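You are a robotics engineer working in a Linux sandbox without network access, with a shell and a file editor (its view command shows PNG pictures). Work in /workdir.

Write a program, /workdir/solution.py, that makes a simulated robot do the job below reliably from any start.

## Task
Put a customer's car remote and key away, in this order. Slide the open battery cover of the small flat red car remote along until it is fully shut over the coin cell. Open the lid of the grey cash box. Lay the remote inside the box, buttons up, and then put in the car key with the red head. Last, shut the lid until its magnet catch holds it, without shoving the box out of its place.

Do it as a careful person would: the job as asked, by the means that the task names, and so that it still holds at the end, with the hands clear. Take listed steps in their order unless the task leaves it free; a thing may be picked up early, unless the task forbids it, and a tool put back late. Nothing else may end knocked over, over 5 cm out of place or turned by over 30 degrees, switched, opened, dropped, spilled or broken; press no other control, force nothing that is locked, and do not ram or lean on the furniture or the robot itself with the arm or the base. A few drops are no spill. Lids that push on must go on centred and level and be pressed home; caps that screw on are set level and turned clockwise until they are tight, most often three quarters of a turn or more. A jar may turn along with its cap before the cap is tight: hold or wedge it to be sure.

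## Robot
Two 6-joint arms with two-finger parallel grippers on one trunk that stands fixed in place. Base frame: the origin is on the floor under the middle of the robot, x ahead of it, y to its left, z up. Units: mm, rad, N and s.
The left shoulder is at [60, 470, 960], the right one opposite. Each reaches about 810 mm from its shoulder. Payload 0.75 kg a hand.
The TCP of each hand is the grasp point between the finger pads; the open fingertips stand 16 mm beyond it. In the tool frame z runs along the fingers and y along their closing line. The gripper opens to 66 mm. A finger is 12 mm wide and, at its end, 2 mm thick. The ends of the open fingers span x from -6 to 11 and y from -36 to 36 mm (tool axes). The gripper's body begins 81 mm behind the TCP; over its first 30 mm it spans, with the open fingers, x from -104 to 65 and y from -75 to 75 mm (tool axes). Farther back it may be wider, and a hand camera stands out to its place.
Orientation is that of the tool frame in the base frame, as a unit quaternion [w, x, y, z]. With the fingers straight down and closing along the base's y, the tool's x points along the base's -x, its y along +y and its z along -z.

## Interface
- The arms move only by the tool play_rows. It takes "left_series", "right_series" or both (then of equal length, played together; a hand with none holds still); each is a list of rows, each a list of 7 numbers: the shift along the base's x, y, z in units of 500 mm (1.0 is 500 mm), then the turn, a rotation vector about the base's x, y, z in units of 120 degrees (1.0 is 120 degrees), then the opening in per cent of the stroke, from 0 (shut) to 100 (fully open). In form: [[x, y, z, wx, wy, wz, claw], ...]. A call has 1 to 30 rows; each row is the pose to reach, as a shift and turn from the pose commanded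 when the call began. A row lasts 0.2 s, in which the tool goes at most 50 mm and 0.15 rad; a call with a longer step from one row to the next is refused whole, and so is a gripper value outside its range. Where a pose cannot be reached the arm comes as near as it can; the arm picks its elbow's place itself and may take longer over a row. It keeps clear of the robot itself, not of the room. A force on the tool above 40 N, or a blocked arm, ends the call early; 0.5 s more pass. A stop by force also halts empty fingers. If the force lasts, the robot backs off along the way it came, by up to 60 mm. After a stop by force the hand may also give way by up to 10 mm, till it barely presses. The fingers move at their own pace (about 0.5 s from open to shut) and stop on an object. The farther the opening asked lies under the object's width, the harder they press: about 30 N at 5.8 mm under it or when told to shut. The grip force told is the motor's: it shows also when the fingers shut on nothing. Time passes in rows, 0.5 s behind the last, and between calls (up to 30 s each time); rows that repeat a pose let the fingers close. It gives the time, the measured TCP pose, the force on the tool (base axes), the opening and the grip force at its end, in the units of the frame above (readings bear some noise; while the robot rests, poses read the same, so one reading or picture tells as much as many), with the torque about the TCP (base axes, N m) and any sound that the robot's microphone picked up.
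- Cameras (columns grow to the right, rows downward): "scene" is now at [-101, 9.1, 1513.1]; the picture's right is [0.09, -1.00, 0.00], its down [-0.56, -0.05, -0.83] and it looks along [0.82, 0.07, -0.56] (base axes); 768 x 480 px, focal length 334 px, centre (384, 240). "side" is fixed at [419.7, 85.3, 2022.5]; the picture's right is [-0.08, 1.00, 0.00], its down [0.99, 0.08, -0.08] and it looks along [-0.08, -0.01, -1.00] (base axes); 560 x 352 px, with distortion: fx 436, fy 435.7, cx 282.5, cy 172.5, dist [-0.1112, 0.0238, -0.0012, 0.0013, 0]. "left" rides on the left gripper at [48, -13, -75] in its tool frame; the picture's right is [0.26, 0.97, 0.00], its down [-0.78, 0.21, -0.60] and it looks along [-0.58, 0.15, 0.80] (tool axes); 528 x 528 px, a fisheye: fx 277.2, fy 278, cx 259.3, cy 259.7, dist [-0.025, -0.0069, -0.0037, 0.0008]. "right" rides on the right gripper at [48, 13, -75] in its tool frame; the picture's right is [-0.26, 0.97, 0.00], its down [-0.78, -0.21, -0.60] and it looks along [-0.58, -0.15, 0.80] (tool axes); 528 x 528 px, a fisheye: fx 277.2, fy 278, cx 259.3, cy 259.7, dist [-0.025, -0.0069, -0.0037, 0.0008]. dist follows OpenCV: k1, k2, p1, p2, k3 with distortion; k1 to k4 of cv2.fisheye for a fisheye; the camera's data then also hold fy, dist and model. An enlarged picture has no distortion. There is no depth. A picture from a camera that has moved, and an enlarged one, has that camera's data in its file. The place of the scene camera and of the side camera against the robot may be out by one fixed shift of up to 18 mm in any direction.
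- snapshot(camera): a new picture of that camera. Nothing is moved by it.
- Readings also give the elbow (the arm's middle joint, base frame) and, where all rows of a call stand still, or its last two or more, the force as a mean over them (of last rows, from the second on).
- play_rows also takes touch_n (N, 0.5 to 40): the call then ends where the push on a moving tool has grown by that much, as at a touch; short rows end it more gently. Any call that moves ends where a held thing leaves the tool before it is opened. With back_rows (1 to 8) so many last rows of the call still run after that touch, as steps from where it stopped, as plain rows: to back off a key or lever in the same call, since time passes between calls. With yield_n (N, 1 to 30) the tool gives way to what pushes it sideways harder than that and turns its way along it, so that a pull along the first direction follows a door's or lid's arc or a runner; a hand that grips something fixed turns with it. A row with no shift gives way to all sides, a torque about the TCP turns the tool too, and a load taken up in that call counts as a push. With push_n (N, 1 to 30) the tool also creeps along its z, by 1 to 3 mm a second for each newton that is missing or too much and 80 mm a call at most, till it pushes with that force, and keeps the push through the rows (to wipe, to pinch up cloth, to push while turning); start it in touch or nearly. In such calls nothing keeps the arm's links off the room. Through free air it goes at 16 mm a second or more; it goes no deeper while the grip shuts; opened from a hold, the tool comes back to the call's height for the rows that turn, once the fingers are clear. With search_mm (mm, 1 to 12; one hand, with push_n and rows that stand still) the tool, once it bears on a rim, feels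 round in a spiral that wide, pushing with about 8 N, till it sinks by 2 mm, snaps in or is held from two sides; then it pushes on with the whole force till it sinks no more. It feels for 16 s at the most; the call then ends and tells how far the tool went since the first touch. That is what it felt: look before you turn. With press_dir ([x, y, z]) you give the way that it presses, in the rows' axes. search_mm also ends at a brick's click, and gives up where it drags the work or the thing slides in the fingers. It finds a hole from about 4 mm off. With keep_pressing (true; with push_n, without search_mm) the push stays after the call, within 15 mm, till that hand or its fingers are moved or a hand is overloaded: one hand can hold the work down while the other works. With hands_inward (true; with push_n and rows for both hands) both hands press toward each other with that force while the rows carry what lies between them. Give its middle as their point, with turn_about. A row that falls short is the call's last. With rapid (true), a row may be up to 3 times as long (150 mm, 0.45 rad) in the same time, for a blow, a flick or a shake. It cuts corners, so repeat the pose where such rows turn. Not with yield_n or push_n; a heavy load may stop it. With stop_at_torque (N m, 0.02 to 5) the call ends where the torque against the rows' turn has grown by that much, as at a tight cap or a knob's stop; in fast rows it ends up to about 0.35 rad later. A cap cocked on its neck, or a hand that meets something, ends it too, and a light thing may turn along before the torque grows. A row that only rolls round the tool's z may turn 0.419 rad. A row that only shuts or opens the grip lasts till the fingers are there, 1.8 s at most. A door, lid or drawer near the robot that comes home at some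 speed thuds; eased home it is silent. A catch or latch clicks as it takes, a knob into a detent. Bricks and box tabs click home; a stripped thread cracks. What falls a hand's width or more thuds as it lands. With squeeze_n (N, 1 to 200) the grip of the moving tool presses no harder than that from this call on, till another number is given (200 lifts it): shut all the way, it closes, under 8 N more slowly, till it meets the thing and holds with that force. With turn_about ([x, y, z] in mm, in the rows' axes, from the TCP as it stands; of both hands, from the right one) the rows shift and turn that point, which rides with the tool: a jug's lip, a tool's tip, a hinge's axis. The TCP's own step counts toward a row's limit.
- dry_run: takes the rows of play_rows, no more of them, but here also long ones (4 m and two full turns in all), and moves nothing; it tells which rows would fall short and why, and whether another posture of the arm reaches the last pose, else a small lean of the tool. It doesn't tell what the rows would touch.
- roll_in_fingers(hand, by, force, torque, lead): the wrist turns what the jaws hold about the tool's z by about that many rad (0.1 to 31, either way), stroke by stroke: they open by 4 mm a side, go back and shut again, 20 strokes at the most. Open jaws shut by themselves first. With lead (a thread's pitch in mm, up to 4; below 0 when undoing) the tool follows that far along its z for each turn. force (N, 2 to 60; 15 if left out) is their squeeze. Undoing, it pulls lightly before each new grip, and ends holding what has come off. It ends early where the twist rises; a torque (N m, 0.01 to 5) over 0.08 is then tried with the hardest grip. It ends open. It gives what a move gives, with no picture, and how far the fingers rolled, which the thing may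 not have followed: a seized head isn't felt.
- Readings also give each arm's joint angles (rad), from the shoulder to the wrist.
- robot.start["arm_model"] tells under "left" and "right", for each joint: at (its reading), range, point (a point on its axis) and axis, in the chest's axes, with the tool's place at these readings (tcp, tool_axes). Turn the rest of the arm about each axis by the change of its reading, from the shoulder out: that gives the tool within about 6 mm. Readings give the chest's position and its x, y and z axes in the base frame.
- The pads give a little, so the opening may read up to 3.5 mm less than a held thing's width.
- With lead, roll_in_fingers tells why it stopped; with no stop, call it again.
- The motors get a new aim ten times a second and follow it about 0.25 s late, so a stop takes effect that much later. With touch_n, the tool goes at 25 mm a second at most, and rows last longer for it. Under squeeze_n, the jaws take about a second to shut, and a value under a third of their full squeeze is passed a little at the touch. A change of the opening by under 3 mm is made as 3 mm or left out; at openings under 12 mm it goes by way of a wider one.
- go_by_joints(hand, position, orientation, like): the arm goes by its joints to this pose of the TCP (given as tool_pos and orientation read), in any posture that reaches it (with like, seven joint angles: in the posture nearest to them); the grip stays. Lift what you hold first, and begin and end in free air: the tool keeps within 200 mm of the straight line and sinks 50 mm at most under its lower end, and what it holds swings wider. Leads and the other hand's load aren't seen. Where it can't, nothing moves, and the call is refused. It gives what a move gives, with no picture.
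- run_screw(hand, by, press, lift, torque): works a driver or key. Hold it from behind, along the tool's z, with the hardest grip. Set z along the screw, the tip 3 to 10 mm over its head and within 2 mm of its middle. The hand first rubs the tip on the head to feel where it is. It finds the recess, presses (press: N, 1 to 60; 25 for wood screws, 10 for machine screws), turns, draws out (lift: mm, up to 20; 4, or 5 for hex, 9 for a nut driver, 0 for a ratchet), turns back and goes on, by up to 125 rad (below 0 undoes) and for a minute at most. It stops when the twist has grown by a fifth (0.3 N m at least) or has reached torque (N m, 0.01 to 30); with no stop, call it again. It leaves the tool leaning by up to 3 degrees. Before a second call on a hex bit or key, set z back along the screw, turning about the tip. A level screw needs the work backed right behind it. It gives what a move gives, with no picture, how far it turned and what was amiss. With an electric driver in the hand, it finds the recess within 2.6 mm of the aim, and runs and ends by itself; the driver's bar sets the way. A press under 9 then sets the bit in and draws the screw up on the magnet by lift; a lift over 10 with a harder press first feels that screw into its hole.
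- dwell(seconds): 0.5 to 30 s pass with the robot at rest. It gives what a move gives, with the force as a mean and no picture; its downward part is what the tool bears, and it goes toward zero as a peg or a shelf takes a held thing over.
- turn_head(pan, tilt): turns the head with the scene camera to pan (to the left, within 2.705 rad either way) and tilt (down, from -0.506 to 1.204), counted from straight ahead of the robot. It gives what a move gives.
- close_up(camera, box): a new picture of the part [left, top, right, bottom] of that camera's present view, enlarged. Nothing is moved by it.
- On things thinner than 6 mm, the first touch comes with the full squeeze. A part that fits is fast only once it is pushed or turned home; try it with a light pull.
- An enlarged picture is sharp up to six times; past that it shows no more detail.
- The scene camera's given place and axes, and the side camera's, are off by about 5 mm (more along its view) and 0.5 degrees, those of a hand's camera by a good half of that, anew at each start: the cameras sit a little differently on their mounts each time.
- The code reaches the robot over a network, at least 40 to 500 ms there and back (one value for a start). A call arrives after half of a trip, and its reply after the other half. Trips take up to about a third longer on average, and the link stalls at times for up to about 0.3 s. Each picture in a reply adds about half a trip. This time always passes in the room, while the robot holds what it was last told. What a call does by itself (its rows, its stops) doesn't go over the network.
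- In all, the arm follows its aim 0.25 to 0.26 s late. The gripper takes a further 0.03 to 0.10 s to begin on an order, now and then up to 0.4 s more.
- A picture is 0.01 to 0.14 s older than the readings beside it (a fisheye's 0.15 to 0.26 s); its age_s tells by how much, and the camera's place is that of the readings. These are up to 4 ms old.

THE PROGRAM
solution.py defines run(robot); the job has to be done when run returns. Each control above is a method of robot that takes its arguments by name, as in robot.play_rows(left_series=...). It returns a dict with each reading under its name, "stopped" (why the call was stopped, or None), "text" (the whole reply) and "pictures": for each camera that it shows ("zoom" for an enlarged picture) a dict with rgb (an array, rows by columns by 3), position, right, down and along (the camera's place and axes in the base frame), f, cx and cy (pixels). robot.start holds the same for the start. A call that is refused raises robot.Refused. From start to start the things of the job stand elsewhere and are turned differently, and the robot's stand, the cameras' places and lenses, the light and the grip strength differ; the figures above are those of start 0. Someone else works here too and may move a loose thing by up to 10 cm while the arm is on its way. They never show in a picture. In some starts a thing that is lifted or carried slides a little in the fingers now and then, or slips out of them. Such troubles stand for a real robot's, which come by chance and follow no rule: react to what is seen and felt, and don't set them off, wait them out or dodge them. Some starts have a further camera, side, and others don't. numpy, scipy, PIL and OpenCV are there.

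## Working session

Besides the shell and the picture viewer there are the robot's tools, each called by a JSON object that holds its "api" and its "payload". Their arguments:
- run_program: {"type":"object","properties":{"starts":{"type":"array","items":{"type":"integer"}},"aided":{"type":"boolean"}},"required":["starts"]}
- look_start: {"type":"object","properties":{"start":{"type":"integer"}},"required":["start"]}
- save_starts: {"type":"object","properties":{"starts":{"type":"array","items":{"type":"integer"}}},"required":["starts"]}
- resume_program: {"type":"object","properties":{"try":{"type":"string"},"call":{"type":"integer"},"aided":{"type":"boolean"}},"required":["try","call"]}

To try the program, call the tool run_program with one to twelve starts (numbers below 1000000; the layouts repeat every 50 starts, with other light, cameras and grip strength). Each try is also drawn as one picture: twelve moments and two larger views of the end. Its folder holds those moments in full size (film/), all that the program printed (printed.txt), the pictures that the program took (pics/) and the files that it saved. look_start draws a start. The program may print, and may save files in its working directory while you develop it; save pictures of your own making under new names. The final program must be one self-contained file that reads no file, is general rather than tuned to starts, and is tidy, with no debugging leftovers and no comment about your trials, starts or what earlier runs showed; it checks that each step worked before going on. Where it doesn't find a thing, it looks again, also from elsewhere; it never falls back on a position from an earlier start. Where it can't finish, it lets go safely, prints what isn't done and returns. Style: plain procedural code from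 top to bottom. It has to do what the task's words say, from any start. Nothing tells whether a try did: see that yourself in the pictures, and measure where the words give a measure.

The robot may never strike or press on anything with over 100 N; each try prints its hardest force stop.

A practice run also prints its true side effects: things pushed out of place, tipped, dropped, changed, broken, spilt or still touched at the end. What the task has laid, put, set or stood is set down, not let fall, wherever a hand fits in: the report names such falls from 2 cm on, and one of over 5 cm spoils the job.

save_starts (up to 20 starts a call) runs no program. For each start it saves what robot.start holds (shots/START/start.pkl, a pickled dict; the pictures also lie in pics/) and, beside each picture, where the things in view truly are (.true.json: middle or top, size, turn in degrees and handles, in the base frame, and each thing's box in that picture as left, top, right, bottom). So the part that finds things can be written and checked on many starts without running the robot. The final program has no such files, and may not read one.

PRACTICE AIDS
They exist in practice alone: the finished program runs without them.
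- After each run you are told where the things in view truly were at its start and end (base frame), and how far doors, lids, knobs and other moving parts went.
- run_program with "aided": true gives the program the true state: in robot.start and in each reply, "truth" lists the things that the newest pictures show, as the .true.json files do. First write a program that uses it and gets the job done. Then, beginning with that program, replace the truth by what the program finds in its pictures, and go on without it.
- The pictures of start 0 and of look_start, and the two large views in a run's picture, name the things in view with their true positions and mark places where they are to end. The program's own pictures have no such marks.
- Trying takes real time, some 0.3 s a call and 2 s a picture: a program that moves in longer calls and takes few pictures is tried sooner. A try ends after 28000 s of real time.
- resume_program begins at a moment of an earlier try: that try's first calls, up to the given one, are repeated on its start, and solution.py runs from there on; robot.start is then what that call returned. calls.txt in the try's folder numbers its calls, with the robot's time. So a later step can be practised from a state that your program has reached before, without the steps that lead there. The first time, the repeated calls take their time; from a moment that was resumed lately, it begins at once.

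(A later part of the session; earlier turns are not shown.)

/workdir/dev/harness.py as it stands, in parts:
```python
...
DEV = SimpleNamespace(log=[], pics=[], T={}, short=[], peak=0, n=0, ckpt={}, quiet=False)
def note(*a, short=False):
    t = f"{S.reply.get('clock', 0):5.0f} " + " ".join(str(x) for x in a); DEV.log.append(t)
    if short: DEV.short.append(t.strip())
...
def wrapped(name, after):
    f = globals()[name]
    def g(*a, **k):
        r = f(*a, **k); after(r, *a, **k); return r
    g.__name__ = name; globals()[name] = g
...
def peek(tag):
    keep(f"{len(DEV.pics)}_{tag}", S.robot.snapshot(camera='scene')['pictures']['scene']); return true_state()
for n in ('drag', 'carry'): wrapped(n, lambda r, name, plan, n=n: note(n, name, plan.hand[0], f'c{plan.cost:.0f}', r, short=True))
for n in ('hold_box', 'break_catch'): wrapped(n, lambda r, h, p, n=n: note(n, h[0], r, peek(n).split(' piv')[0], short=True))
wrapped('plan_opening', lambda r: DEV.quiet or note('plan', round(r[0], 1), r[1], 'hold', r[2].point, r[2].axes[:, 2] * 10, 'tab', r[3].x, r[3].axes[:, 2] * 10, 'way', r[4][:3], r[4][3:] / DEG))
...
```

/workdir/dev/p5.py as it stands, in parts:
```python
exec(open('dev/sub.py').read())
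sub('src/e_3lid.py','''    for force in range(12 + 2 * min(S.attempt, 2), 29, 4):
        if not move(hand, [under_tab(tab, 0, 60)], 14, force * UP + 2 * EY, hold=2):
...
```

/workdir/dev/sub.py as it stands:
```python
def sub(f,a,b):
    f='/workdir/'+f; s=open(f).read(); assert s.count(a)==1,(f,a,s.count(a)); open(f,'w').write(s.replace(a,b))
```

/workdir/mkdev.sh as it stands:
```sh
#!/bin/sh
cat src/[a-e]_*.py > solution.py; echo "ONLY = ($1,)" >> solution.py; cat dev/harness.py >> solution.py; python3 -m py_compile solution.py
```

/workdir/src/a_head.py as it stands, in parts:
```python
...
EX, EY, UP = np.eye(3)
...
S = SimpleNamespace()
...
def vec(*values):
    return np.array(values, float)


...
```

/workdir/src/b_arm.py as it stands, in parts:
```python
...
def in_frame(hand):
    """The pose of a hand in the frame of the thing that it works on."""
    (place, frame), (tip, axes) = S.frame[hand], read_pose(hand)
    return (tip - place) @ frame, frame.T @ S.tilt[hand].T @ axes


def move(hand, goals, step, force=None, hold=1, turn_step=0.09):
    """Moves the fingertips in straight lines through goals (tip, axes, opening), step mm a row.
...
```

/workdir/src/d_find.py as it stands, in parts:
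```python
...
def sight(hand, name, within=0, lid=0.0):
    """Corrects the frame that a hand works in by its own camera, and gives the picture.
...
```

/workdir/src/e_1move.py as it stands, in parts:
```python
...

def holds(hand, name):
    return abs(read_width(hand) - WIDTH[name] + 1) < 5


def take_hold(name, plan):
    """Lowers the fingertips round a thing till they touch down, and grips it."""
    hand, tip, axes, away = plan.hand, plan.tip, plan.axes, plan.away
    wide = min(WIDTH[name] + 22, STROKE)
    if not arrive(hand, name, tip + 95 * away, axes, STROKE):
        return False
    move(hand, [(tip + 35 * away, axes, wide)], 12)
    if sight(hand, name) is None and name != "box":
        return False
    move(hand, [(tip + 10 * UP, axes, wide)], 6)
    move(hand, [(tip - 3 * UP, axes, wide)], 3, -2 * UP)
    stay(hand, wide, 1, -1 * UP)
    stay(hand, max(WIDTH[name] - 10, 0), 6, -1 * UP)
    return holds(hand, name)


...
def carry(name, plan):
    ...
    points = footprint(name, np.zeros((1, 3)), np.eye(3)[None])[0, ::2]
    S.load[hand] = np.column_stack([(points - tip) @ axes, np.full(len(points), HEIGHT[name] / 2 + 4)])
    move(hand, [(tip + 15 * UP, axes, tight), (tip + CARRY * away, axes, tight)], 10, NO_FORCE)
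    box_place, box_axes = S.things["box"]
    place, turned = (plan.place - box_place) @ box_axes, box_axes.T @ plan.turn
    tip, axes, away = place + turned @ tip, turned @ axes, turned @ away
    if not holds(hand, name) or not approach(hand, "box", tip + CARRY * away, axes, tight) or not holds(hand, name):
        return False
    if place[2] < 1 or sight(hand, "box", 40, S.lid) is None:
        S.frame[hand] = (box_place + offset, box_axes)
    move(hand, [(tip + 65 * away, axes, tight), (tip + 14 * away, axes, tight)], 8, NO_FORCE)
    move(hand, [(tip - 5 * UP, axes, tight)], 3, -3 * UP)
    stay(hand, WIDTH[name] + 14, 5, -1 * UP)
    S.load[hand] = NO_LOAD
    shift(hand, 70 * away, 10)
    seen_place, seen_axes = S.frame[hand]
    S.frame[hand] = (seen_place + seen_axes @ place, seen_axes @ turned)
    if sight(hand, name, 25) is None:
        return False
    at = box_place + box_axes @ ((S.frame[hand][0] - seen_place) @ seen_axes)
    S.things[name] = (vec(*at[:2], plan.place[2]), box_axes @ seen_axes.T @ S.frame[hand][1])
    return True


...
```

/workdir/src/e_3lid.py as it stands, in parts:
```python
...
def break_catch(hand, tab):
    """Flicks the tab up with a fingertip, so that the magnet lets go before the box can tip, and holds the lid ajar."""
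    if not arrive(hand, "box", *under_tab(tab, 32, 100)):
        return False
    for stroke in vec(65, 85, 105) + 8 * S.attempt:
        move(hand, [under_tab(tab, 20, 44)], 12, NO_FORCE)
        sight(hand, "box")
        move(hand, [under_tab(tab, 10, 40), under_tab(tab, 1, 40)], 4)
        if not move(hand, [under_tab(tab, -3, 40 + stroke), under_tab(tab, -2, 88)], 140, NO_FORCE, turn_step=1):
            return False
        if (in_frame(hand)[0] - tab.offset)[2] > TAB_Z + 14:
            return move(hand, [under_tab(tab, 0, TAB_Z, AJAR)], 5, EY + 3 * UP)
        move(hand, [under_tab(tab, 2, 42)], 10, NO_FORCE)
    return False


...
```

```bash
cd /workdir && cat > /tmp/ed.py <<'EOF'
exec(open('dev/sub.py').read())
sub('src/e_1move.py','''def holds(hand, name):''','''def touch_down(hand, tip, axes, width, force):
    """Lowers the fingertips to a pose, and on past it till they sink no further."""
    for deeper in (4, 12, 20):
        move(hand, [(tip - deeper * UP, axes, width)], 3, -force * UP)
        if in_frame(hand)[0][2] > tip[2] - deeper:
            return


def holds(hand, name):''')
sub('src/e_1move.py','''    move(hand, [(tip - 3 * UP, axes, wide)], 3, -2 * UP)
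''','''    touch_down(hand, tip, axes, wide, 2)
''')
sub('src/e_1move.py','''    if place[2] < 1 or sight(hand, "box", 40, S.lid) is None:''','''    if place[2] < 1 or sight(hand, "box", 30, S.lid) is None:''')
sub('src/e_1move.py','''    move(hand, [(tip - 5 * UP, axes, tight)], 3, -3 * UP)
''','''    touch_down(hand, tip, axes, tight, 3)
''')
sub('src/e_1move.py','''    if sight(hand, name, 25) is None:''','''    if sight(hand, name, 35) is None:''')
sub('src/e_3lid.py','vec(65, 85, 105) + 8 * S.attempt','vec(45, 60, 75, 90) + 4 * S.attempt')
sub('dev/harness.py','''for n in ('hold_box', 'break_catch'): wrapped(n, lambda r, h, p, n=n: note(n, h[0], r, peek(n).split(' piv')[0], short=True))''',
'''for n in ('hold_box', 'break_catch'): wrapped(n, lambda r, h, p, n=n: note(n, h[0], r, DEV.flicks, peek(n).split(' piv')[0], short=True))
DEV.flicks = 0
wrapped('move', lambda r, h, goals, step, *a, **k: setattr(DEV, 'flicks', DEV.flicks + (step > 100)))''')
EOF
python3 /tmp/ed.py && sh mkdev.sh 0,1,2,3,4,5
```

```text
(no output)
```

{"api": "run_program", "payload": {"starts": [52,53,58,59,61,62,64,65], "aided": true}}

```text
start 52: the program ran to its end; ended at 515 s after 227 calls; force stops 0; side effects: none; picture: runs/052_start52/film.png
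truly, at the start (base frame, mm): red car remote battery cover middle [361.0, -207.0, 894.0], slid to 24.0 (shut 0.0, open 24.0); cash box lid middle [420.0, -5.0, 956.0], turned to -0.0 degrees (shut 0.0, open 105.0); red car remote middle [362.0, -206.0, 886.0], turned -51.0 degrees; cash box top [421.0, -7.0, 884.0], turned -144.0 degrees; car key middle [369.0, 221.0, 883.0], turned 24.0 degrees; blister pack middle [450.0, 469.0, 884.0], turned -87.0 degrees; blister pack middle [451.0, 559.0, 884.0], turned -91.0 degrees; blister pack middle [451.0, 379.0, 884.0], turned -88.0 degrees; access card middle [497.0, -422.0, 883.0], turned -91.0 degrees; red car remote unlock button middle [349.0, -228.0, 896.0], slid to -0.0 (shut 0.0, open 2.0); red car remote lock button middle [337.0, -214.0, 896.0], slid to -0.0 (shut 0.0, open 2.0); access card middle [497.0, -318.0, 883.0], turned -91.0 degrees; card tray middle [530.0, -370.0, 886.0], turned -90.0 degrees; access card middle [563.0, -422.0, 883.0], turned -89.0 degrees; battery pack middle [520.0, -670.0, 906.0], turned -82.0 degrees; coin cell middle [379.0, -192.0, 890.0], turned -51.0 degrees
truly, at the end (base frame, mm): red car remote battery cover middle [375.0, -48.0, 898.0], slid to 0.0 (shut 0.0, open 24.0); cash box lid middle [413.0, -3.0, 956.0], turned to -0.0 degrees (shut 0.0, open 105.0); red car remote middle [384.0, -27.0, 890.0], turned 156.0 degrees; cash box top [414.0, -4.0, 884.0], turned -143.0 degrees; car key middle [463.0, 35.0, 887.0], turned 157.0 degrees; blister pack middle [450.0, 469.0, 884.0], turned -87.0 degrees; blister pack middle [451.0, 559.0, 884.0], turned -91.0 degrees; blister pack middle [451.0, 379.0, 884.0], turned -88.0 degrees; access card middle [497.0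, -422.0, 883.0], turned -91.0 degrees; access card middle [497.0, -318.0, 883.0], turned -91.0 degrees; card tray middle [530.0, -370.0, 886.0], turned -90.0 degrees; access card middle [563.0, -422.0, 883.0], turned -89.0 degrees; battery pack middle [520.0, -670.0, 906.0], turned -82.0 degrees; access card middle [563.0, -318.0, 883.0], turned -90.0 degrees
truly, parts that move: red car remote battery cover slides from 0 (shut) to 24 (open) mm: 24 at the start, -0 to 24 on the way, 0 at the end; cash box lid turns from 0 (shut) to 105 (open) degrees: -0 at the start, -0 to 105 on the way, -0 at the end; red car remote unlock button slides from 0 (shut) to 2 (open) mm: -0 at the start, -0 to -0 on the way, -0 at the end; red car remote lock button slides from 0 (shut) to 2 (open) mm: -0 at the start, -0 to -0 on the way, -0 at the end; label printer print button slides from 0 (shut) to 2 (open) mm: -0 at the start, -0 to -0 on the way, -0 at the end; electronics bench cards drawer slides from 0 (shut) to 330 (open) mm: 0 at the start, 0 to 0 on the way, 0 at the end; label printer lid turns from 0 (shut) to 100 (open) degrees: -0 at the start, -0 to -0 on the way, -0 at the end; heat sealer arm turns from 0 (shut) to 28 (open) degrees: -0 at the start, -0 to -0 on the way, -0 at the end
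36 cover 23.8 24.0; 48 cover 3.4 4.0; 56 HEARD thud; 65 cover -0.2 0.0; 67 == shut-bat True [421 -7 -144]; 114 carry remote r c1 True; 148 hold_box r True 0 lid -0.0; 169 break_catch l True 1 lid -0.0; 182 ajar 0 lid -0.0; 189 == open-box False [435 -14 -145]; 249 hold_box r True 1 lid -0.0; 269 break_catch l True 2 lid 14.8; 285 ajar 14 lid 17.4; 324 == open-box True [444 -10 -146]; 369 carry remote r c1 True; 369 == layi-rem True [445 -10 -146]; 418 carry key l c3 True; 418 == putt-key True [445 -11 -146]; 455 HEARD click; 466 == shut-box True [443 -13 -144]; 514 move_box off [-6.4  2.6] 0.6; 514 == leav-box True [414 -4 -143]

start 53: the program ran to its end; ended at 334 s after 160 calls; force stops 0; side effects: none; picture: runs/052_start53/film.png
truly, at the start (base frame, mm): red car remote battery cover middle [382.0, -100.0, 894.0], slid to 24.0 (shut 0.0, open 24.0); cash box lid middle [443.0, 84.0, 956.0], turned to -0.0 degrees (shut 0.0, open 105.0); red car remote middle [380.0, -100.0, 886.0], turned 90.0 degrees; car key middle [398.0, 298.0, 883.0], turned -87.0 degrees; blister pack middle [451.0, 479.0, 884.0], turned -88.0 degrees; blister pack middle [450.0, 569.0, 884.0], turned -87.0 degrees; battery pack middle [520.0, -570.0, 906.0], turned -82.0 degrees; blister pack middle [451.0, 659.0, 884.0], turned -91.0 degrees; access card middle [497.0, -322.0, 883.0], turned -91.0 degrees; battery pack middle [510.0, -680.0, 906.0], turned -95.0 degrees; access card middle [563.0, -322.0, 883.0], turned -89.0 degrees; card tray middle [530.0, -270.0, 886.0], turned -90.0 degrees; access card middle [497.0, -218.0, 883.0], turned -91.0 degrees
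truly, at the end (base frame, mm): cash box lid middle [442.0, 80.0, 956.0], turned to -0.0 degrees (shut 0.0, open 105.0); red car remote middle [461.0, 47.0, 890.0], turned 119.0 degrees; car key middle [444.0, 126.0, 887.0], turned -20.0 degrees; blister pack middle [451.0, 479.0, 884.0], turned -88.0 degrees; blister pack middle [450.0, 569.0, 884.0], turned -87.0 degrees; battery pack middle [520.0, -570.0, 906.0], turned -82.0 degrees; blister pack middle [451.0, 659.0, 884.0], turned -91.0 degrees; access card middle [497.0, -322.0, 883.0], turned -91.0 degrees; battery pack middle [510.0, -680.0, 906.0], turned -95.0 degrees; access card middle [563.0, -322.0, 883.0], turned -89.0 degrees; card tray middle [530.0, -270.0, 886.0], turned -90.0 degrees; access card middle [497.0, -218.0, 883.0], turned -91.0 degrees
truly, parts that move: red car remote battery cover slides from 0 (shut) to 24 (open) mm: 24 at the start, -0 to 24 on the way, 0 at the end; cash box lid turns from 0 (shut) to 105 (open) degrees: -0 at the start, -0 to 105 on the way, -0 at the end; red car remote unlock button slides from 0 (shut) to 2 (open) mm: -0 at the start, -0 to -0 on the way, -0 at the end; red car remote lock button slides from 0 (shut) to 2 (open) mm: -0 at the start, -0 to -0 on the way, -0 at the end; label printer print button slides from 0 (shut) to 2 (open) mm: -0 at the start, -0 to -0 on the way, -0 at the end; electronics bench cards drawer slides from 0 (shut) to 330 (open) mm: 0 at the start, 0 to 0 on the way, 0 at the end; label printer lid turns from 0 (shut) to 100 (open) degrees: -0 at the start, -0 to -0 on the way, -0 at the end; heat sealer arm turns from 0 (shut) to 28 (open) degrees: -0 at the start, -0 to -0 on the way, -0 at the end
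31 cover 24.8 24.0; 43 cover 4.5 4.0; 50 HEARD thud; 58 cover 0.6 -0.0; 60 == shut-bat True [445 85 -61]; 88 hold_box l True 0 lid -0.0; 106 break_catch r True 1 lid 13.4; 120 ajar 16 lid 16.3; 157 == open-box True [458 75 -60]; 201 carry remote r c2 True; 201 == layi-rem True [458 76 -60]; 258 carry key l c0 True; 258 == putt-key True [458 78 -60]; 298 HEARD click; 305 == shut-box True [457 78 -60]; 333 move_box off [-1.2 -3.5] 0.1; 333 == leav-box True [444 82 -61]

start 58: the program ran to its end; ended at 263 s after 138 calls; force stops 0; side effects: none; picture: runs/052_start58/film.png
truly, at the start (base frame, mm): red car remote battery cover middle [466.0, -133.0, 894.0], slid to 24.0 (shut 0.0, open 24.0); cash box lid middle [523.0, 50.0, 956.0], turned to -0.0 degrees (shut 0.0, open 105.0); red car remote middle [465.0, -132.0, 886.0], turned 28.0 degrees; car key middle [507.0, 280.0, 883.0], turned 106.0 degrees; blister pack middle [500.0, 469.0, 884.0], turned -87.0 degrees; blister pack middle [501.0, 559.0, 884.0], turned -91.0 degrees; blister pack middle [501.0, 379.0, 884.0], turned -88.0 degrees; access card middle [547.0, -422.0, 883.0], turned -91.0 degrees; access card middle [547.0, -318.0, 883.0], turned -91.0 degrees; card tray middle [580.0, -370.0, 886.0], turned -90.0 degrees; access card middle [613.0, -422.0, 883.0], turned -89.0 degrees; battery pack middle [570.0, -670.0, 906.0], turned -82.0 degrees; red car remote lock button middle [468.0, -158.0, 896.0], slid to -0.0 (shut 0.0, open 2.0); access card middle [613.0, -318.0, 883.0], turned -90.0 degrees
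truly, at the end (base frame, mm): red car remote battery cover middle [489.0, 86.0, 898.0], slid to 0.0 (shut 0.0, open 24.0); cash box lid middle [528.0, 54.0, 956.0], turned to -0.0 degrees (shut 0.0, open 105.0); red car remote middle [488.0, 63.0, 890.0], turned -3.0 degrees; car key middle [563.0, 45.0, 887.0], turned 175.0 degrees; blister pack middle [500.0, 469.0, 884.0], turned -87.0 degrees; blister pack middle [501.0, 559.0, 884.0], turned -91.0 degrees; blister pack middle [501.0, 379.0, 884.0], turned -88.0 degrees; access card middle [547.0, -422.0, 883.0], turned -91.0 degrees; access card middle [547.0, -318.0, 883.0], turned -91.0 degrees; card tray middle [580.0, -370.0, 886.0], turned -90.0 degrees; access card middle [613.0, -422.0, 883.0], turned -89.0 degrees; battery pack middle [570.0, -670.0, 906.0], turned -82.0 degrees
truly, parts that move: red car remote battery cover slides from 0 (shut) to 24 (open) mm: 24 at the start, -0 to 24 on the way, 0 at the end; cash box lid turns from 0 (shut) to 105 (open) degrees: -0 at the start, -0 to 105 on the way, -0 at the end; red car remote lock button slides from 0 (shut) to 2 (open) mm: -0 at the start, -0 to -0 on the way, -0 at the end; red car remote unlock button slides from 0 (shut) to 2 (open) mm: -0 at the start, -0 to -0 on the way, -0 at the end; label printer print button slides from 0 (shut) to 2 (open) mm: -0 at the start, -0 to -0 on the way, -0 at the end; electronics bench cards drawer slides from 0 (shut) to 330 (open) mm: 0 at the start, 0 to 0 on the way, 0 at the end; heat sealer arm turns from 0 (shut) to 28 (open) degrees: -0 at the start, -0 to -0 on the way, -0 at the end; label printer lid turns from 0 (shut) to 100 (open) degrees: -0 at the start, -0 to -0 on the way, -0 at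 the end
28 cover 24.7 24.0; 39 cover 4.2 3.9; 45 HEARD thud; 52 cover 0.0 0.0; 54 == shut-bat True [523 52 -4]; 82 hold_box l True 0 lid -0.0; 96 break_catch r True 1 lid 14.7; 108 ajar 17 lid 17.3; 140 == open-box True [529 57 -5]; 176 carry remote r c6 True; 176 == layi-rem True [529 57 -5]; 222 carry key l c5 True; 222 == putt-key True [529 57 -5]; 254 HEARD click; 262 == shut-box True [528 56 -5]; 262 == leav-box True [528 56 -5]

start 59: the program ran to its end; ended at 367 s after 169 calls; force stops 3, the hardest at 40 N; side effects: none; picture: runs/052_start59/film.png
truly, at the start (base frame, mm): red car remote battery cover middle [335.0, -114.0, 894.0], slid to 24.0 (shut 0.0, open 24.0); cash box lid middle [518.0, 30.0, 956.0], turned to -0.0 degrees (shut 0.0, open 105.0); red car remote middle [334.0, -114.0, 886.0], turned 73.0 degrees; car key middle [479.0, 245.0, 883.0], turned -80.0 degrees; blister pack middle [450.0, 469.0, 884.0], turned -87.0 degrees; blister pack middle [451.0, 559.0, 884.0], turned -91.0 degrees; blister pack middle [451.0, 379.0, 884.0], turned -88.0 degrees; access card middle [497.0, -422.0, 883.0], turned -91.0 degrees; access card middle [497.0, -318.0, 883.0], turned -91.0 degrees; card tray middle [530.0, -370.0, 886.0], turned -90.0 degrees; access card middle [563.0, -422.0, 883.0], turned -89.0 degrees; battery pack middle [520.0, -670.0, 906.0], turned -82.0 degrees; access card middle [563.0, -318.0, 883.0], turned -90.0 degrees; red car remote lock button middle [354.0, -130.0, 896.0], slid to -0.0 (shut 0.0, open 2.0); red car remote unlock button middle [360.0, -112.0, 896.0], slid to -0.0 (shut 0.0, open 2.0)
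truly, at the end (base frame, mm): red car remote battery cover middle [495.0, -20.0, 898.0], slid to 0.0 (shut 0.0, open 24.0); cash box lid middle [514.0, 29.0, 956.0], turned to -0.0 degrees (shut 0.0, open 105.0); red car remote middle [516.0, -13.0, 890.0], turned 109.0 degrees; car key middle [540.0, 66.0, 887.0], turned -11.0 degrees; blister pack middle [450.0, 469.0, 884.0], turned -87.0 degrees; blister pack middle [451.0, 379.0, 884.0], turned -88.0 degrees; blister pack middle [451.0, 559.0, 884.0], turned -91.0 degrees; access card middle [497.0, -422.0, 883.0], turned -91.0 degrees; access card middle [497.0, -318.0, 883.0], turned -91.0 degrees; card tray middle [530.0, -370.0, 886.0], turned -90.0 degrees; access card middle [563.0, -422.0, 883.0], turned -89.0 degrees; battery pack middle [520.0, -670.0, 906.0], turned -82.0 degrees; access card middle [563.0, -318.0, 883.0], turned -90.0 degrees
truly, parts that move: red car remote battery cover slides from 0 (shut) to 24 (open) mm: 24 at the start, -0 to 24 on the way, 0 at the end; cash box lid turns from 0 (shut) to 105 (open) degrees: -0 at the start, -0 to 105 on the way, -0 at the end; red car remote lock button slides from 0 (shut) to 2 (open) mm: -0 at the start, -0 to -0 on the way, -0 at the end; red car remote unlock button slides from 0 (shut) to 2 (open) mm: -0 at the start, -0 to -0 on the way, -0 at the end; label printer print button slides from 0 (shut) to 2 (open) mm: -0 at the start, -0 to -0 on the way, -0 at the end; electronics bench cards drawer slides from 0 (shut) to 330 (open) mm: 0 at the start, 0 to 0 on the way, 0 at the end; label printer lid turns from 0 (shut) to 100 (open) degrees: -0 at the start, -0 to -0 on the way, -0 at the end; heat sealer arm turns from 0 (shut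) to 28 (open) degrees: -0 at the start, -0 to -0 on the way, -0 at the end
33 cover 24.2 24.0; 46 cover 4.4 4.0; 54 HEARD thud; 68 cover 0.6 0.0; 70 == shut-bat True [520 30 -90]; 98 hold_box l True 0 lid -0.0; 116 break_catch r True 1 lid 14.4; 129 ajar 17 lid 17.6; 166 == open-box True [526 26 -91]; 211 carry remote r c3 True; 211 == layi-rem True [527 28 -91]; 267 carry key l c2 True; 267 == putt-key True [526 27 -91]; 306 HEARD click; 311 == shut-box True [506 -38 -106]; 337 STOP stopped in row 11 (right hand): the force on the tool passed its limit at 40 N (the readin; 340 STOP stopped in row 4 (right hand): the force on the tool passed its limit at 40 N (the reading; 342 STOP stopped in row 3 (right hand): the force on the tool passed its limit at 40 N (the reading; 366 move_box off [  3.2 -11.7] -5.8; 366 == leav-box False [516 29 -91]; 366 == leav-box True [516 29 -91]

start 61: the program ran to its end; ended at 340 s after 160 calls; force stops 0; side effects: none; picture: runs/052_start61/film.png
truly, at the start (base frame, mm): red car remote battery cover middle [447.0, -192.0, 894.0], slid to 24.0 (shut 0.0, open 24.0); cash box lid middle [468.0, 5.0, 956.0], turned to -0.0 degrees (shut 0.0, open 105.0); red car remote middle [446.0, -191.0, 886.0], turned 62.0 degrees; car key middle [328.0, 173.0, 883.0], turned 53.0 degrees; blister pack middle [450.0, 469.0, 884.0], turned -87.0 degrees; blister pack middle [451.0, 379.0, 884.0], turned -88.0 degrees; blister pack middle [451.0, 559.0, 884.0], turned -91.0 degrees; access card middle [497.0, -422.0, 883.0], turned -91.0 degrees; access card middle [497.0, -318.0, 883.0], turned -91.0 degrees; card tray middle [530.0, -370.0, 886.0], turned -90.0 degrees; access card middle [563.0, -422.0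, 883.0], turned -89.0 degrees; battery pack middle [520.0, -670.0, 906.0], turned -82.0 degrees; red car remote lock button middle [463.0, -211.0, 896.0], slid to -0.0 (shut 0.0, open 2.0); access card middle [563.0, -318.0, 883.0], turned -90.0 degrees; coin cell middle [427.0, -181.0, 890.0], turned 62.0 degrees; red car remote unlock button middle [472.0, -194.0, 896.0], slid to -0.0 (shut 0.0, open 2.0)
truly, at the end (base frame, mm): red car remote battery cover middle [432.0, -14.0, 898.0], slid to 0.0 (shut 0.0, open 24.0); cash box lid middle [468.0, 10.0, 956.0], turned to -0.0 degrees (shut 0.0, open 105.0); red car remote middle [430.0, 9.0, 890.0], turned -174.0 degrees; car key middle [509.0, 29.0, 887.0], turned 25.0 degrees; blister pack middle [450.0, 469.0, 884.0], turned -87.0 degrees; blister pack middle [451.0, 379.0, 884.0], turned -88.0 degrees; blister pack middle [451.0, 559.0, 884.0], turned -91.0 degrees; access card middle [497.0, -422.0, 883.0], turned -91.0 degrees; access card middle [497.0, -318.0, 883.0], turned -91.0 degrees; card tray middle [530.0, -370.0, 886.0], turned -90.0 degrees; access card middle [563.0, -422.0, 883.0], turned -89.0 degrees; battery pack middle [520.0, -670.0, 906.0], turned -82.0 degrees; access card middle [563.0, -318.0, 883.0], turned -90.0 degrees
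truly, parts that move: red car remote battery cover slides from 0 (shut) to 24 (open) mm: 24 at the start, -0 to 24 on the way, 0 at the end; cash box lid turns from 0 (shut) to 105 (open) degrees: -0 at the start, -0 to 105 on the way, -0 at the end; red car remote lock button slides from 0 (shut) to 2 (open) mm: -0 at the start, -0 to -0 on the way, -0 at the end; red car remote unlock button slides from 0 (shut) to 2 (open) mm: -0 at the start, -0 to -0 on the way, -0 at the end; label printer print button slides from 0 (shut) to 2 (open) mm: -0 at the start, -0 to -0 on the way, -0 at the end; electronics bench cards drawer slides from 0 (shut) to 330 (open) mm: 0 at the start, 0 to 0 on the way, 0 at the end; label printer lid turns from 0 (shut) to 100 (open) degrees: -0 at the start, -0 to -0 on the way, -0 at the end
32 cover 24.7 24.0; 44 cover 3.5 4.0; 51 HEARD thud; 60 cover 0.6 0.0; 62 == shut-bat True [468 7 4]; 93 hold_box l True 0 lid -0.0; 108 break_catch r True 1 lid 14.8; 122 ajar 17 lid 17.4; 159 == open-box True [495 17 5]; 209 carry remote r c4 True; 209 == layi-rem True [495 17 5]; 256 carry key r c5 True; 256 == putt-key True [495 16 5]; 288 HEARD click; 298 == shut-box True [488 14 4]; 339 move_box off [-0.5  5.3] 0.8; 339 == leav-box True [467 12 5]

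start 62: the program ran to its end; ended at 340 s after 167 calls; force stops 0; side effects: none; picture: runs/052_start62/film.png
truly, at the start (base frame, mm): red car remote battery cover middle [440.0, -135.0, 894.0], slid to 24.0 (shut 0.0, open 24.0); cash box lid middle [518.0, 80.0, 956.0], turned to -0.0 degrees (shut 0.0, open 105.0); red car remote middle [439.0, -136.0, 886.0], turned 122.0 degrees; car key middle [381.0, 175.0, 883.0], turned -3.0 degrees; blister pack middle [451.0, 429.0, 884.0], turned -88.0 degrees; blister pack middle [450.0, 519.0, 884.0], turned -87.0 degrees; blister pack middle [451.0, 609.0, 884.0], turned -91.0 degrees; access card middle [497.0, -372.0, 883.0], turned -91.0 degrees; battery pack middle [520.0, -620.0, 906.0], turned -82.0 degrees; card tray middle [530.0, -320.0, 886.0], turned -90.0 degrees; access card middle [563.0, -372.0, 883.0], turned -89.0 degrees; access card middle [497.0, -268.0, 883.0], turned -91.0 degrees; battery pack middle [510.0, -730.0, 906.0], turned -95.0 degrees; access card middle [563.0, -268.0, 883.0], turned -90.0 degrees; coin cell middle [420.0, -148.0, 890.0], turned 122.0 degrees
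truly, at the end (base frame, mm): red car remote battery cover middle [522.0, 16.0, 898.0], slid to 0.0 (shut 0.0, open 24.0); cash box lid middle [517.0, 77.0, 956.0], turned to -0.0 degrees (shut 0.0, open 105.0); red car remote middle [527.0, 38.0, 890.0], turned 168.0 degrees; car key middle [526.0, 129.0, 887.0], turned -10.0 degrees; blister pack middle [451.0, 429.0, 884.0], turned -88.0 degrees; blister pack middle [450.0, 519.0, 884.0], turned -87.0 degrees; blister pack middle [451.0, 609.0, 884.0], turned -91.0 degrees; access card middle [497.0, -372.0, 883.0], turned -91.0 degrees; battery pack middle [520.0, -620.0, 906.0], turned -82.0 degrees; card tray middle [530.0, -320.0, 886.0], turned -90.0 degrees; access card middle [563.0, -372.0, 883.0], turned -89.0 degrees; access card middle [497.0, -268.0, 883.0], turned -91.0 degrees; battery pack middle [510.0, -730.0, 906.0], turned -95.0 degrees; access card middle [563.0, -268.0, 883.0], turned -90.0 degrees
truly, parts that move: red car remote battery cover slides from 0 (shut) to 24 (open) mm: 24 at the start, -0 to 24 on the way, 0 at the end; cash box lid turns from 0 (shut) to 105 (open) degrees: -0 at the start, -0 to 105 on the way, -0 at the end; label printer print button slides from 0 (shut) to 2 (open) mm: -0 at the start, -0 to -0 on the way, -0 at the end; red car remote unlock button slides from 0 (shut) to 2 (open) mm: -0 at the start, -0 to -0 on the way, -0 at the end; red car remote lock button slides from 0 (shut) to 2 (open) mm: -0 at the start, -0 to -0 on the way, -0 at the end; label printer lid turns from 0 (shut) to 100 (open) degrees: -0 at the start, -0 to -0 on the way, -0 at the end; electronics bench cards drawer slides from 0 (shut) to 330 (open) mm: 0 at the start, 0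 to 0 on the way, 0 at the end; heat sealer arm turns from 0 (shut) to 28 (open) degrees: -0 at the start, -0 to -0 on the way, -0 at the end
32 cover 24.3 24.0; 44 cover 4.3 4.0; 51 HEARD thud; 59 cover 0.4 0.0; 61 == shut-bat True [520 80 -90]; 89 hold_box l True 0 lid -0.0; 114 break_catch r True 2 lid 14.7; 127 ajar 17 lid 17.5; 165 == open-box True [525 76 -91]; 219 carry remote r c6 True; 219 == layi-rem True [523 76 -91]; 264 carry key l c1 True; 264 == putt-key True [524 76 -91]; 304 HEARD click; 310 == shut-box True [521 89 -94]; 339 move_box off [-0.9 -3. ] -0.4; 339 == leav-box True [519 77 -90]

start 64: the program ran to its end; ended at 386 s after 178 calls; force stops 0; side effects: none; picture: runs/052_start64/film.png
truly, at the start (base frame, mm): red car remote battery cover middle [403.0, -253.0, 894.0], slid to 24.0 (shut 0.0, open 24.0); cash box lid middle [461.0, 92.0, 956.0], turned to -0.0 degrees (shut 0.0, open 105.0); red car remote middle [402.0, -252.0, 886.0], turned 21.0 degrees; car key middle [422.0, 243.0, 883.0], turned 8.0 degrees; blister pack middle [451.0, 509.0, 884.0], turned -91.0 degrees; blister pack middle [450.0, 419.0, 884.0], turned -87.0 degrees; access card middle [497.0, -472.0, 883.0], turned -91.0 degrees; blister pack middle [451.0, 329.0, 884.0], turned -88.0 degrees; red car remote lock button middle [402.0, -278.0, 896.0], slid to -0.0 (shut 0.0, open 2.0); red car remote unlock button middle [419.0, -271.0, 896.0], slid to -0.0 (shut 0.0, open 2.0); access card middle [497.0, -368.0, 883.0], turned -91.0 degrees; card tray middle [530.0, -420.0, 886.0], turned -90.0 degrees; coin cell middle [394.0, -231.0, 890.0], turned 21.0 degrees; access card middle [563.0, -472.0, 883.0], turned -89.0 degrees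; access card middle [563.0, -368.0, 883.0], turned -90.0 degrees; battery pack middle [520.0, -720.0, 906.0], turned -82.0 degrees
truly, at the end (base frame, mm): red car remote battery cover middle [421.0, 82.0, 898.0], slid to 0.0 (shut 0.0, open 24.0); cash box lid middle [463.0, 97.0, 956.0], turned to -0.0 degrees (shut 0.0, open 105.0); red car remote middle [424.0, 105.0, 890.0], turned 172.0 degrees; car key middle [502.0, 93.0, 887.0], turned -9.0 degrees; blister pack middle [451.0, 509.0, 884.0], turned -91.0 degrees; blister pack middle [450.0, 419.0, 884.0], turned -87.0 degrees; blister pack middle [451.0, 329.0, 884.0], turned -88.0 degrees; access card middle [497.0, -472.0, 883.0], turned -91.0 degrees; access card middle [497.0, -368.0, 883.0], turned -91.0 degrees; card tray middle [530.0, -420.0, 886.0], turned -90.0 degrees; access card middle [563.0, -472.0, 883.0], turned -89.0 degrees; access card middle [563.0, -368.0, 883.0], turned -90.0 degrees; battery pack middle [520.0, -720.0, 906.0], turned -82.0 degrees; key record middle [450.0, 780.0, 880.0], its own corners [[336.0, 648.0, 880.0], [545.0, 633.0, 880.0], [564.0, 912.0, 880.0], [355.0, 927.0, 880.0]], 100% lying open
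truly, parts that move: red car remote battery cover slides from 0 (shut) to 24 (open) mm: 24 at the start, -0 to 24 on the way, 0 at the end; cash box lid turns from 0 (shut) to 105 (open) degrees: -0 at the start, -0 to 105 on the way, -0 at the end; red car remote lock button slides from 0 (shut) to 2 (open) mm: -0 at the start, -0 to -0 on the way, -0 at the end; red car remote unlock button slides from 0 (shut) to 2 (open) mm: -0 at the start, -0 to -0 on the way, -0 at the end; label printer print button slides from 0 (shut) to 2 (open) mm: -0 at the start, -0 to -0 on the way, -0 at the end; electronics bench cards drawer slides from 0 (shut) to 330 (open) mm: 0 at the start, 0 to 0 on the way, 0 at the end; heat sealer arm turns from 0 (shut) to 28 (open) degrees: -0 at the start, -0 to -0 on the way, -0 at the end; label printer lid turns from 0 (shut) to 100 (open) degrees: -0 at the start, -0 to -0 on the way, -0 at the end
30 cover 24.4 24.0; 41 cover 4.6 4.0; 48 HEARD thud; 56 cover 0.6 0.0; 58 == shut-bat True [461 94 -6]; 113 carry key l c3 True; 141 hold_box l True 0 lid -0.0; 157 break_catch r True 1 lid 14.4; 170 ajar 18 lid 16.8; 203 == open-box True [466 98 -7]; 251 carry remote r c4 True; 251 == layi-rem True [466 97 -7]; 302 carry key l c1 True; 302 == putt-key True [466 98 -7]; 348 == shut-box False [466 98 -7]; 374 HEARD click; 385 == shut-box True [464 99 -8]; 385 == leav-box True [464 99 -8]

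start 65: the program ran to its end; ended at 460 s after 220 calls; force stops 0; side effects: none; picture: runs/052_start65/film.png
truly, at the start (base frame, mm): red car remote battery cover middle [482.0, -190.0, 894.0], slid to 24.0 (shut 0.0, open 24.0); cash box lid middle [496.0, 32.0, 956.0], turned to -0.0 degrees (shut 0.0, open 105.0); red car remote middle [481.0, -189.0, 886.0], turned 60.0 degrees; car key middle [648.0, 223.0, 883.0], turned -180.0 degrees; blister pack middle [500.0, 469.0, 884.0], turned -87.0 degrees; blister pack middle [501.0, 559.0, 884.0], turned -91.0 degrees; blister pack middle [501.0, 379.0, 884.0], turned -88.0 degrees; access card middle [547.0, -422.0, 883.0], turned -91.0 degrees; access card middle [547.0, -318.0, 883.0], turned -91.0 degrees; card tray middle [580.0, -370.0, 886.0], turned -90.0 degrees; red car remote lock button middle [497.0, -209.0, 896.0], slid to -0.0 (shut 0.0, open 2.0); access card middle [613.0, -422.0, 883.0], turned -89.0 degrees; battery pack middle [570.0, -670.0, 906.0], turned -82.0 degrees; coin cell middle [462.0, -178.0, 890.0], turned 60.0 degrees; red car remote unlock button middle [507.0, -193.0, 896.0], slid to -0.0 (shut 0.0, open 2.0); access card middle [613.0, -318.0, 883.0], turned -90.0 degrees
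truly, at the end (base frame, mm): red car remote battery cover middle [477.0, 45.0, 898.0], slid to 0.0 (shut 0.0, open 24.0); cash box lid middle [497.0, 29.0, 956.0], turned to -0.0 degrees (shut 0.0, open 105.0); red car remote middle [456.0, 38.0, 890.0], turned -73.0 degrees; car key middle [531.0, 29.0, 887.0], turned 111.0 degrees; blister pack middle [500.0, 469.0, 884.0], turned -87.0 degrees; blister pack middle [501.0, 559.0, 884.0], turned -91.0 degrees; blister pack middle [501.0, 379.0, 884.0], turned -88.0 degrees; access card middle [547.0, -422.0, 883.0], turned -91.0 degrees; access card middle [547.0, -318.0, 883.0], turned -91.0 degrees; card tray middle [580.0, -370.0, 886.0], turned -90.0 degrees; access card middle [613.0, -422.0, 883.0], turned -89.0 degrees; battery pack middle [570.0, -670.0, 906.0], turned -82.0 degrees
truly, parts that move: red car remote battery cover slides from 0 (shut) to 24 (open) mm: 24 at the start, -0 to 24 on the way, 0 at the end; cash box lid turns from 0 (shut) to 105 (open) degrees: -0 at the start, -0 to 105 on the way, -0 at the end; red car remote lock button slides from 0 (shut) to 2 (open) mm: -0 at the start, -0 to -0 on the way, -0 at the end; red car remote unlock button slides from 0 (shut) to 2 (open) mm: -0 at the start, -0 to -0 on the way, -0 at the end; label printer print button slides from 0 (shut) to 2 (open) mm: -0 at the start, -0 to -0 on the way, -0 at the end; electronics bench cards drawer slides from 0 (shut) to 330 (open) mm: 0 at the start, 0 to 0 on the way, 0 at the end; label printer lid turns from 0 (shut) to 100 (open) degrees: -0 at the start, -0 to -0 on the way, -0 at the end; heat sealer arm turns from 0 (shut) to 28 (open) degrees: -0 at the start, -0 to -0 on the way, -0 at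 the end
28 cover 24.8 24.0; 39 cover 4.6 4.0; 46 HEARD thud; 58 cover 0.6 0.0; 60 == shut-bat True [496 30 -171]; 96 carry remote r c5 True; 123 hold_box r True 0 lid -0.0; 141 break_catch l True 1 lid -0.0; 154 ajar 0 lid -0.0; 154 == open-box False [502 31 -172]; 208 hold_box r True 1 lid -0.0; 228 break_catch l True 2 lid 11.6; 240 ajar 13 lid 14.1; 279 == open-box True [509 28 -172]; 324 carry remote r c5 True; 324 == layi-rem True [509 26 -171]; 383 carry key l c4 True; 383 == putt-key True [507 25 -171]; 415 HEARD click; 423 == shut-box True [507 27 -172]; 460 move_box off [ 1.2 -3.2] -1.2; 460 == leav-box True [498 27 -172]
```

```bash
cd /workdir && awk '$1>=266 && $1<=345' runs/052_start59/log.txt | cut -c1-190
```

```text
  267  move l at [-46.4 -23.   68.7] w40.3 g0 F[-4 -2 -9] e [-1.  -6.  -9.2]
  267 sight#33 key ok q1.00 lid0 d [0. 0. 0.] tilt [ 3.6 -1.5  0. ] tip [-20.7   3.9  62.1]
  267 carry key l c2 True
  267 == putt-key True [526 27 -91]
  278  travel l e [-5.8 -2.2  3.7] q [0.0, -0.14, 1.39, 0.0, 1.89, 0.0]
  278 survey#34 @129 {'b': [522, 19, -92]} lid 105 | lid 105.0 piv [612.0, 25.0, 934.0] cov 0.0 rem [525.0, -15.0, 890.0] key [545.0, 63.0, 887.0]
  286  travel r e [ -0.5   0.9 -10. ] q [0.2, 0.72, 1.06, 1.6, 1.0, 1.62]
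  286 sight#35 box ok q0.69 lid105 d [-1.5 10.7 -7.1] tilt [-2.1  1.   0. ] tip [200.4 103.3 228.7]
  291  move r at [186.6 108.9 158.4] w65.8 g0 F[  5 -20   2] e [ 0.3 -1.  -3.2]
  291 sight#36 box ok q0.74 lid105 d [ -3.1  13.5 -10.3] tilt [-1.4  0.7  0. ] tip [189.9 109.6 161.6]
  297  move r at [105.9 137.5 150. ] w65.8 g0 F[ 10 -26   1] e [-0.4 -0.6 -4. ]
  303  move r at [ 83.3  -8.  100.6] w66.0 g0 F[-12  25 -10] e [ -1.5  -0.7 -14.7]
  304  move r at [ 82.  -14.7  94. ] w66.0 g0 F[-10  26 -10] e [-0.9  1.  -4.8]
  306  move r at [165.3 -16.4  95.7] w66.0 g0 F[ -7  15 -12] e [-2.6 -0.7 -3.2]
  306 HEARD click
  311  travel r e [-5.4  6.9  5.4] q [0.0, -0.14, 1.39, 0.0, 1.89, 0.0]
  311 survey#37 @141 {'b': [481, -107, -107]} lid 0 | lid -0.0 piv [568.0, -124.0, 934.0] cov 0.0 rem [476.0, -140.0, 890.0] key [518.0, -71.0, 887.0]
  311 == shut-box True [506 -38 -106]
  311 survey#38 @143 {'b': [482, -107, -107]} lid 0 | lid -0.0 piv [568.0, -124.0, 934.0] cov 0.0 rem [476.0, -140.0, 890.0] key [518.0, -71.0, 887.0]
  318  travel r e [-2.   3.9 -5. ] q [0.48, 0.39, 1.3, 0.67, 0.96, 2.09]
  318 sight#39 box ok q0.93 lid0 d [ 6.4  6.5 -8. ] tilt [-2.5  0.3  0. ] tip [ 28.2  -7.7 182.6]
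  321  move r at [  7.5  -0.7 117.4] w31.0 g0 F[-2  3  7] e [ 1.1 -0.7 -2.1]
  321 sight#40 box ok q0.86 lid0 d [ 6.8  6.7 -7.3] tilt [-2.4  0.5  0. ] tip [  7.8  -1.2 116.7]
  325  move r at [-3.5  0.6 93. ] w31.0 g0 F[11 -9  0] e [ 0.1  0.6 -1.5]
  327  move r at [-4.   2.1 87.1] w31.0 g0 F[-4  6 14] e [-0.5  2.1  6.6]
  328  stay r at [-4.3  2.  86.9] w31.0 g0 F[ 2 -2 -2]
  330  stay r at [-4.8  1.  87. ] w7.7 g25 F[ 0 -1  0]
  337 STOP stopped in row 11 (right hand): the force on the tool passed its limit at 40 N (the readin
  340  move r at [-126.3   -5.9   85.5] w7.7 g24 F[-21  17   7] e [12.3 -1.8 -1.5]
  340 STOP stopped in row 4 (right hand): the force on the tool passed its limit at 40 N (the reading
  342  move r at [-131.9   -4.3   85.6] w7.7 g25 F[-19  14   6] e [15.5 -1.5 -1.4]
  342 STOP stopped in row 3 (right hand): the force on the tool passed its limit at 40 N (the reading
  343  move r at [-137.6   -4.1   85.7] w7.7 g25 F[-23  19   8] e [14.5 -1.6 -1.3]
  345  stay r at [-138.2   -4.1   85.5] w7.7 g25 F[-27  21   4]
```

```bash
cd /workdir && awk '$1>=148 && $1<=189' runs/052_start52/log.txt | cut -c1-170; echo; awk '$1>=123 && $1<=154' runs/052_start65/log.txt | cut -c1-170; echo; awk '$1>=302 && $1<=350' runs/052_start64/log.txt | cut -c1-170
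```

```text
  148  move r at [121.7 -40.5  42.9] w0.0 g25 F[18  3 18] e [-0.6 -0.6  0.4]
  148 hold_box r True 0 lid -0.0
  157  travel l e [-3.   1.3 -9.7] q [-0.74, 0.2, 2.12, -2.25, 0.72, -2.2]
  157 sight#21 box ok q0.79 lid0 d [26.7 18.8  2.4] tilt [-1.8 -0.2  0. ] tip [  50.7 -125.4  117.2]
  161  move l at [  23.6 -103.7   75.1] w59.9 g0 F[  4 -12   5] e [-1.6  0.5  1.7]
  161 sight#22 box ok q0.83 lid0 d [28.6 16.8  2.3] tilt [-2.  -0.2  0. ] tip [  26.5 -105.7   75.3]
  166  move l at [ 30.6 -78.9  69.6] w59.9 g0 F[  1 -14   4] e [-0.9  0.2  0.3]
  167  move l at [ 34.1 -73.6 103.9] w60.8 g3 F[ -2   2 -16] e [  1.6   1.6 -13.4]
  169  move l at [ 34.7 -71.4 136. ] w59.9 g0 F[  0   0 -10] e [2.9 1.  9.9]
  169 break_catch l True 1 lid -0.0
  171  stay r at [125.9 -34.7  12. ] w0.0 g26 F[ 2  4 -6]
  173  move r at [150.8 -34.   41.6] w0.0 g26 F[-13  -6  -3] e [-0.1  0.7 -0.4]
  178  travel r e [-4.2  0.7 -6.1] q [1.49, 0.15, 2.18, -2.09, 1.05, -2.01]
  178 sight#24 box ok q0.52 lid6 d [ 7.2  6.9 12.9] tilt [ 4.6 -3.1  0. ] tip [182.7 -57.9 152.3]
  182  move r at [152.6 -44.5 113.6] w66.1 g0 F[ 0 -3  7] e [ 0.6 -1.6 -0.3]
  182 sight#25 box ok q0.51 lid23 d [ 7.6 18.5  5.2] tilt [ 3.6 -3.1  0. ] tip [160.7 -34.7 121.3]
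  182 ajar 0 lid -0.0
  189  move l at [ 36.7 -69.8  97.1] w58.1 g0 F[ 0 -3 18] e [ 2.   0.6 17.7]
  189 == open-box False [435 -14 -145]

  123  move r at [123.3 -42.9  50.3] w0.0 g20 F[18 12 20] e [ 0.9  0.1 -0. ]
  123 hold_box r True 0 lid -0.0
  132  travel l e [-0.6 -0.  -9.8] q [-0.29, 0.47, 1.75, -1.68, 1.08, -2.52]
  132 sight#21 box ok q0.74 lid0 d [ 1.4 -4.8  9.3] tilt [7.5 2.9 0. ] tip [  20.1 -126.   110.2]
  135  move l at [  26.5 -104.4   70.1] w60.0 g0 F[-2  0  5] e [ 1.5 -1.1 -3.3]
  135 sight#22 box ok q0.79 lid0 d [ 1.7  9.3 12.6] tilt [5.6 3.2 0. ] tip [ 22.1 -92.9  66.7]
  138  move l at [ 24.4 -77.2  69.2] w60.0 g0 F[ 10 -12   3] e [-0.6 -0.  -0.1]
  140  move l at [ 23.5 -71.4 116.3] w60.0 g0 F[-2 -1 -9] e [-1.5  1.6 -1.1]
  141  move l at [ 25.5 -67.3 134.6] w60.0 g0 F[ -2  -1 -10] e [0.5 3.  8.6]
  141 break_catch l True 1 lid -0.0
  142  stay r at [122.6 -43.9  50.9] w0.0 g20 F[-3 -5  0]
  144  move r at [147.4 -45.2  81.2] w0.0 g19 F[-11 -18  -1] e [-0.3 -1.2  0.3]
  150  travel r e [-4.1  6.1 -2. ] q [1.46, 0.72, 1.26, -1.62, 1.27, -2.49]
  150 sight#24 box ok q0.69 lid-0 d [-4.3 -2.7 -3.2] tilt [2.2 1.2 0. ] tip [171.5 -46.9 174.7]
  154  move r at [151.5 -42.8 115.5] w66.0 g0 F[ 5 16  4] e [ 1.  -0.2  0.5]
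  154 sight#25 box ok q0.65 lid-0 d [-4.4 -2.9 -5.2] tilt [1.6 0.7 0. ] tip [151.8 -41.4 117.5]
  154 ajar 0 lid -0.0
  154 == open-box False [502 31 -172]

  302  move l at [ 4.5 -3.2 75.3] w39.7 g0 F[ 2  0 -8] e [-2.5 -0.8 -2.7]
  302 sight#37 key ok q1.00 lid0 d [0. 0. 0.] tilt [-0.6  0.3  0. ] tip [-9.5 -1.9 70.6]
  302 carry key l c1 True
  302 == putt-key True [466 98 -7]
  313  travel l e [-2.5 -2.6  1.3] q [0.0, -0.14, 1.39, 0.0, 1.89, 0.0]
  313 survey#38 @149 {'b': [468, 107, -6]} lid 105 | lid 105.0 piv [476.0, 184.0, 934.0] cov 0.0 rem [426.0, 103.0, 890.0] key [504.0, 93.0, 887.0]
  319  travel l e [-1.5  3.8  5.5] q [-1.4, -0.3, 2.26, 1.68, 1.31, -2.24]
  319 sight#39 box ok q0.84 lid105 d [-8.6 13.9  0.2] tilt [-3.5  4.2  0. ] tip [-146.2  151.2  260.7]
  324  move l at [-175.9  138.   188.4] w64.8 g0 F[4 8 0] e [-0.9  0.8  3. ]
  324 sight#40 box ok q0.62 lid105 d [-29.4  -2.   -2.9] tilt [-3.3  4.   0. ] tip [-169.8  136.1  191.5]
  328  move l at [-93.8 135.6 185.7] w64.8 g0 F[-8  9 -1] e [ 1.2 -1.6  0.4]
  337  move l at [-82.2 -36.9 122.4] w66.0 g0 F[-5 13  0] e [ 0.4 -0.5 -1.1]
  339  move l at [-79.7 -44.7 108.6] w66.0 g0 F[-4 13  0] e [1.7 0.6 4.7]
  341  move l at [-164.4  -44.8  109.2] w66.0 g0 F[  4 -14  -4] e [2.1 0.6 5.3]
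  348  travel l e [-2.9  2.9  6.2] q [0.0, -0.14, 1.39, 0.0, 1.89, 0.0]
  348 survey#41 @161 {'b': [468, 106, -6]} lid 105 | lid 105.0 piv [476.0, 184.0, 934.0] cov 0.0 rem [426.0, 103.0, 890.0] key [504.0, 93.0, 887.0]
  348 == shut-box False [466 98 -7]
  348 survey#42 @163 {'b': [468, 106, -6]} lid 105 | lid 105.0 piv [476.0, 184.0, 934.0] cov 0.0 rem [426.0, 103.0, 890.0] key [504.0, 93.0, 887.0]
```

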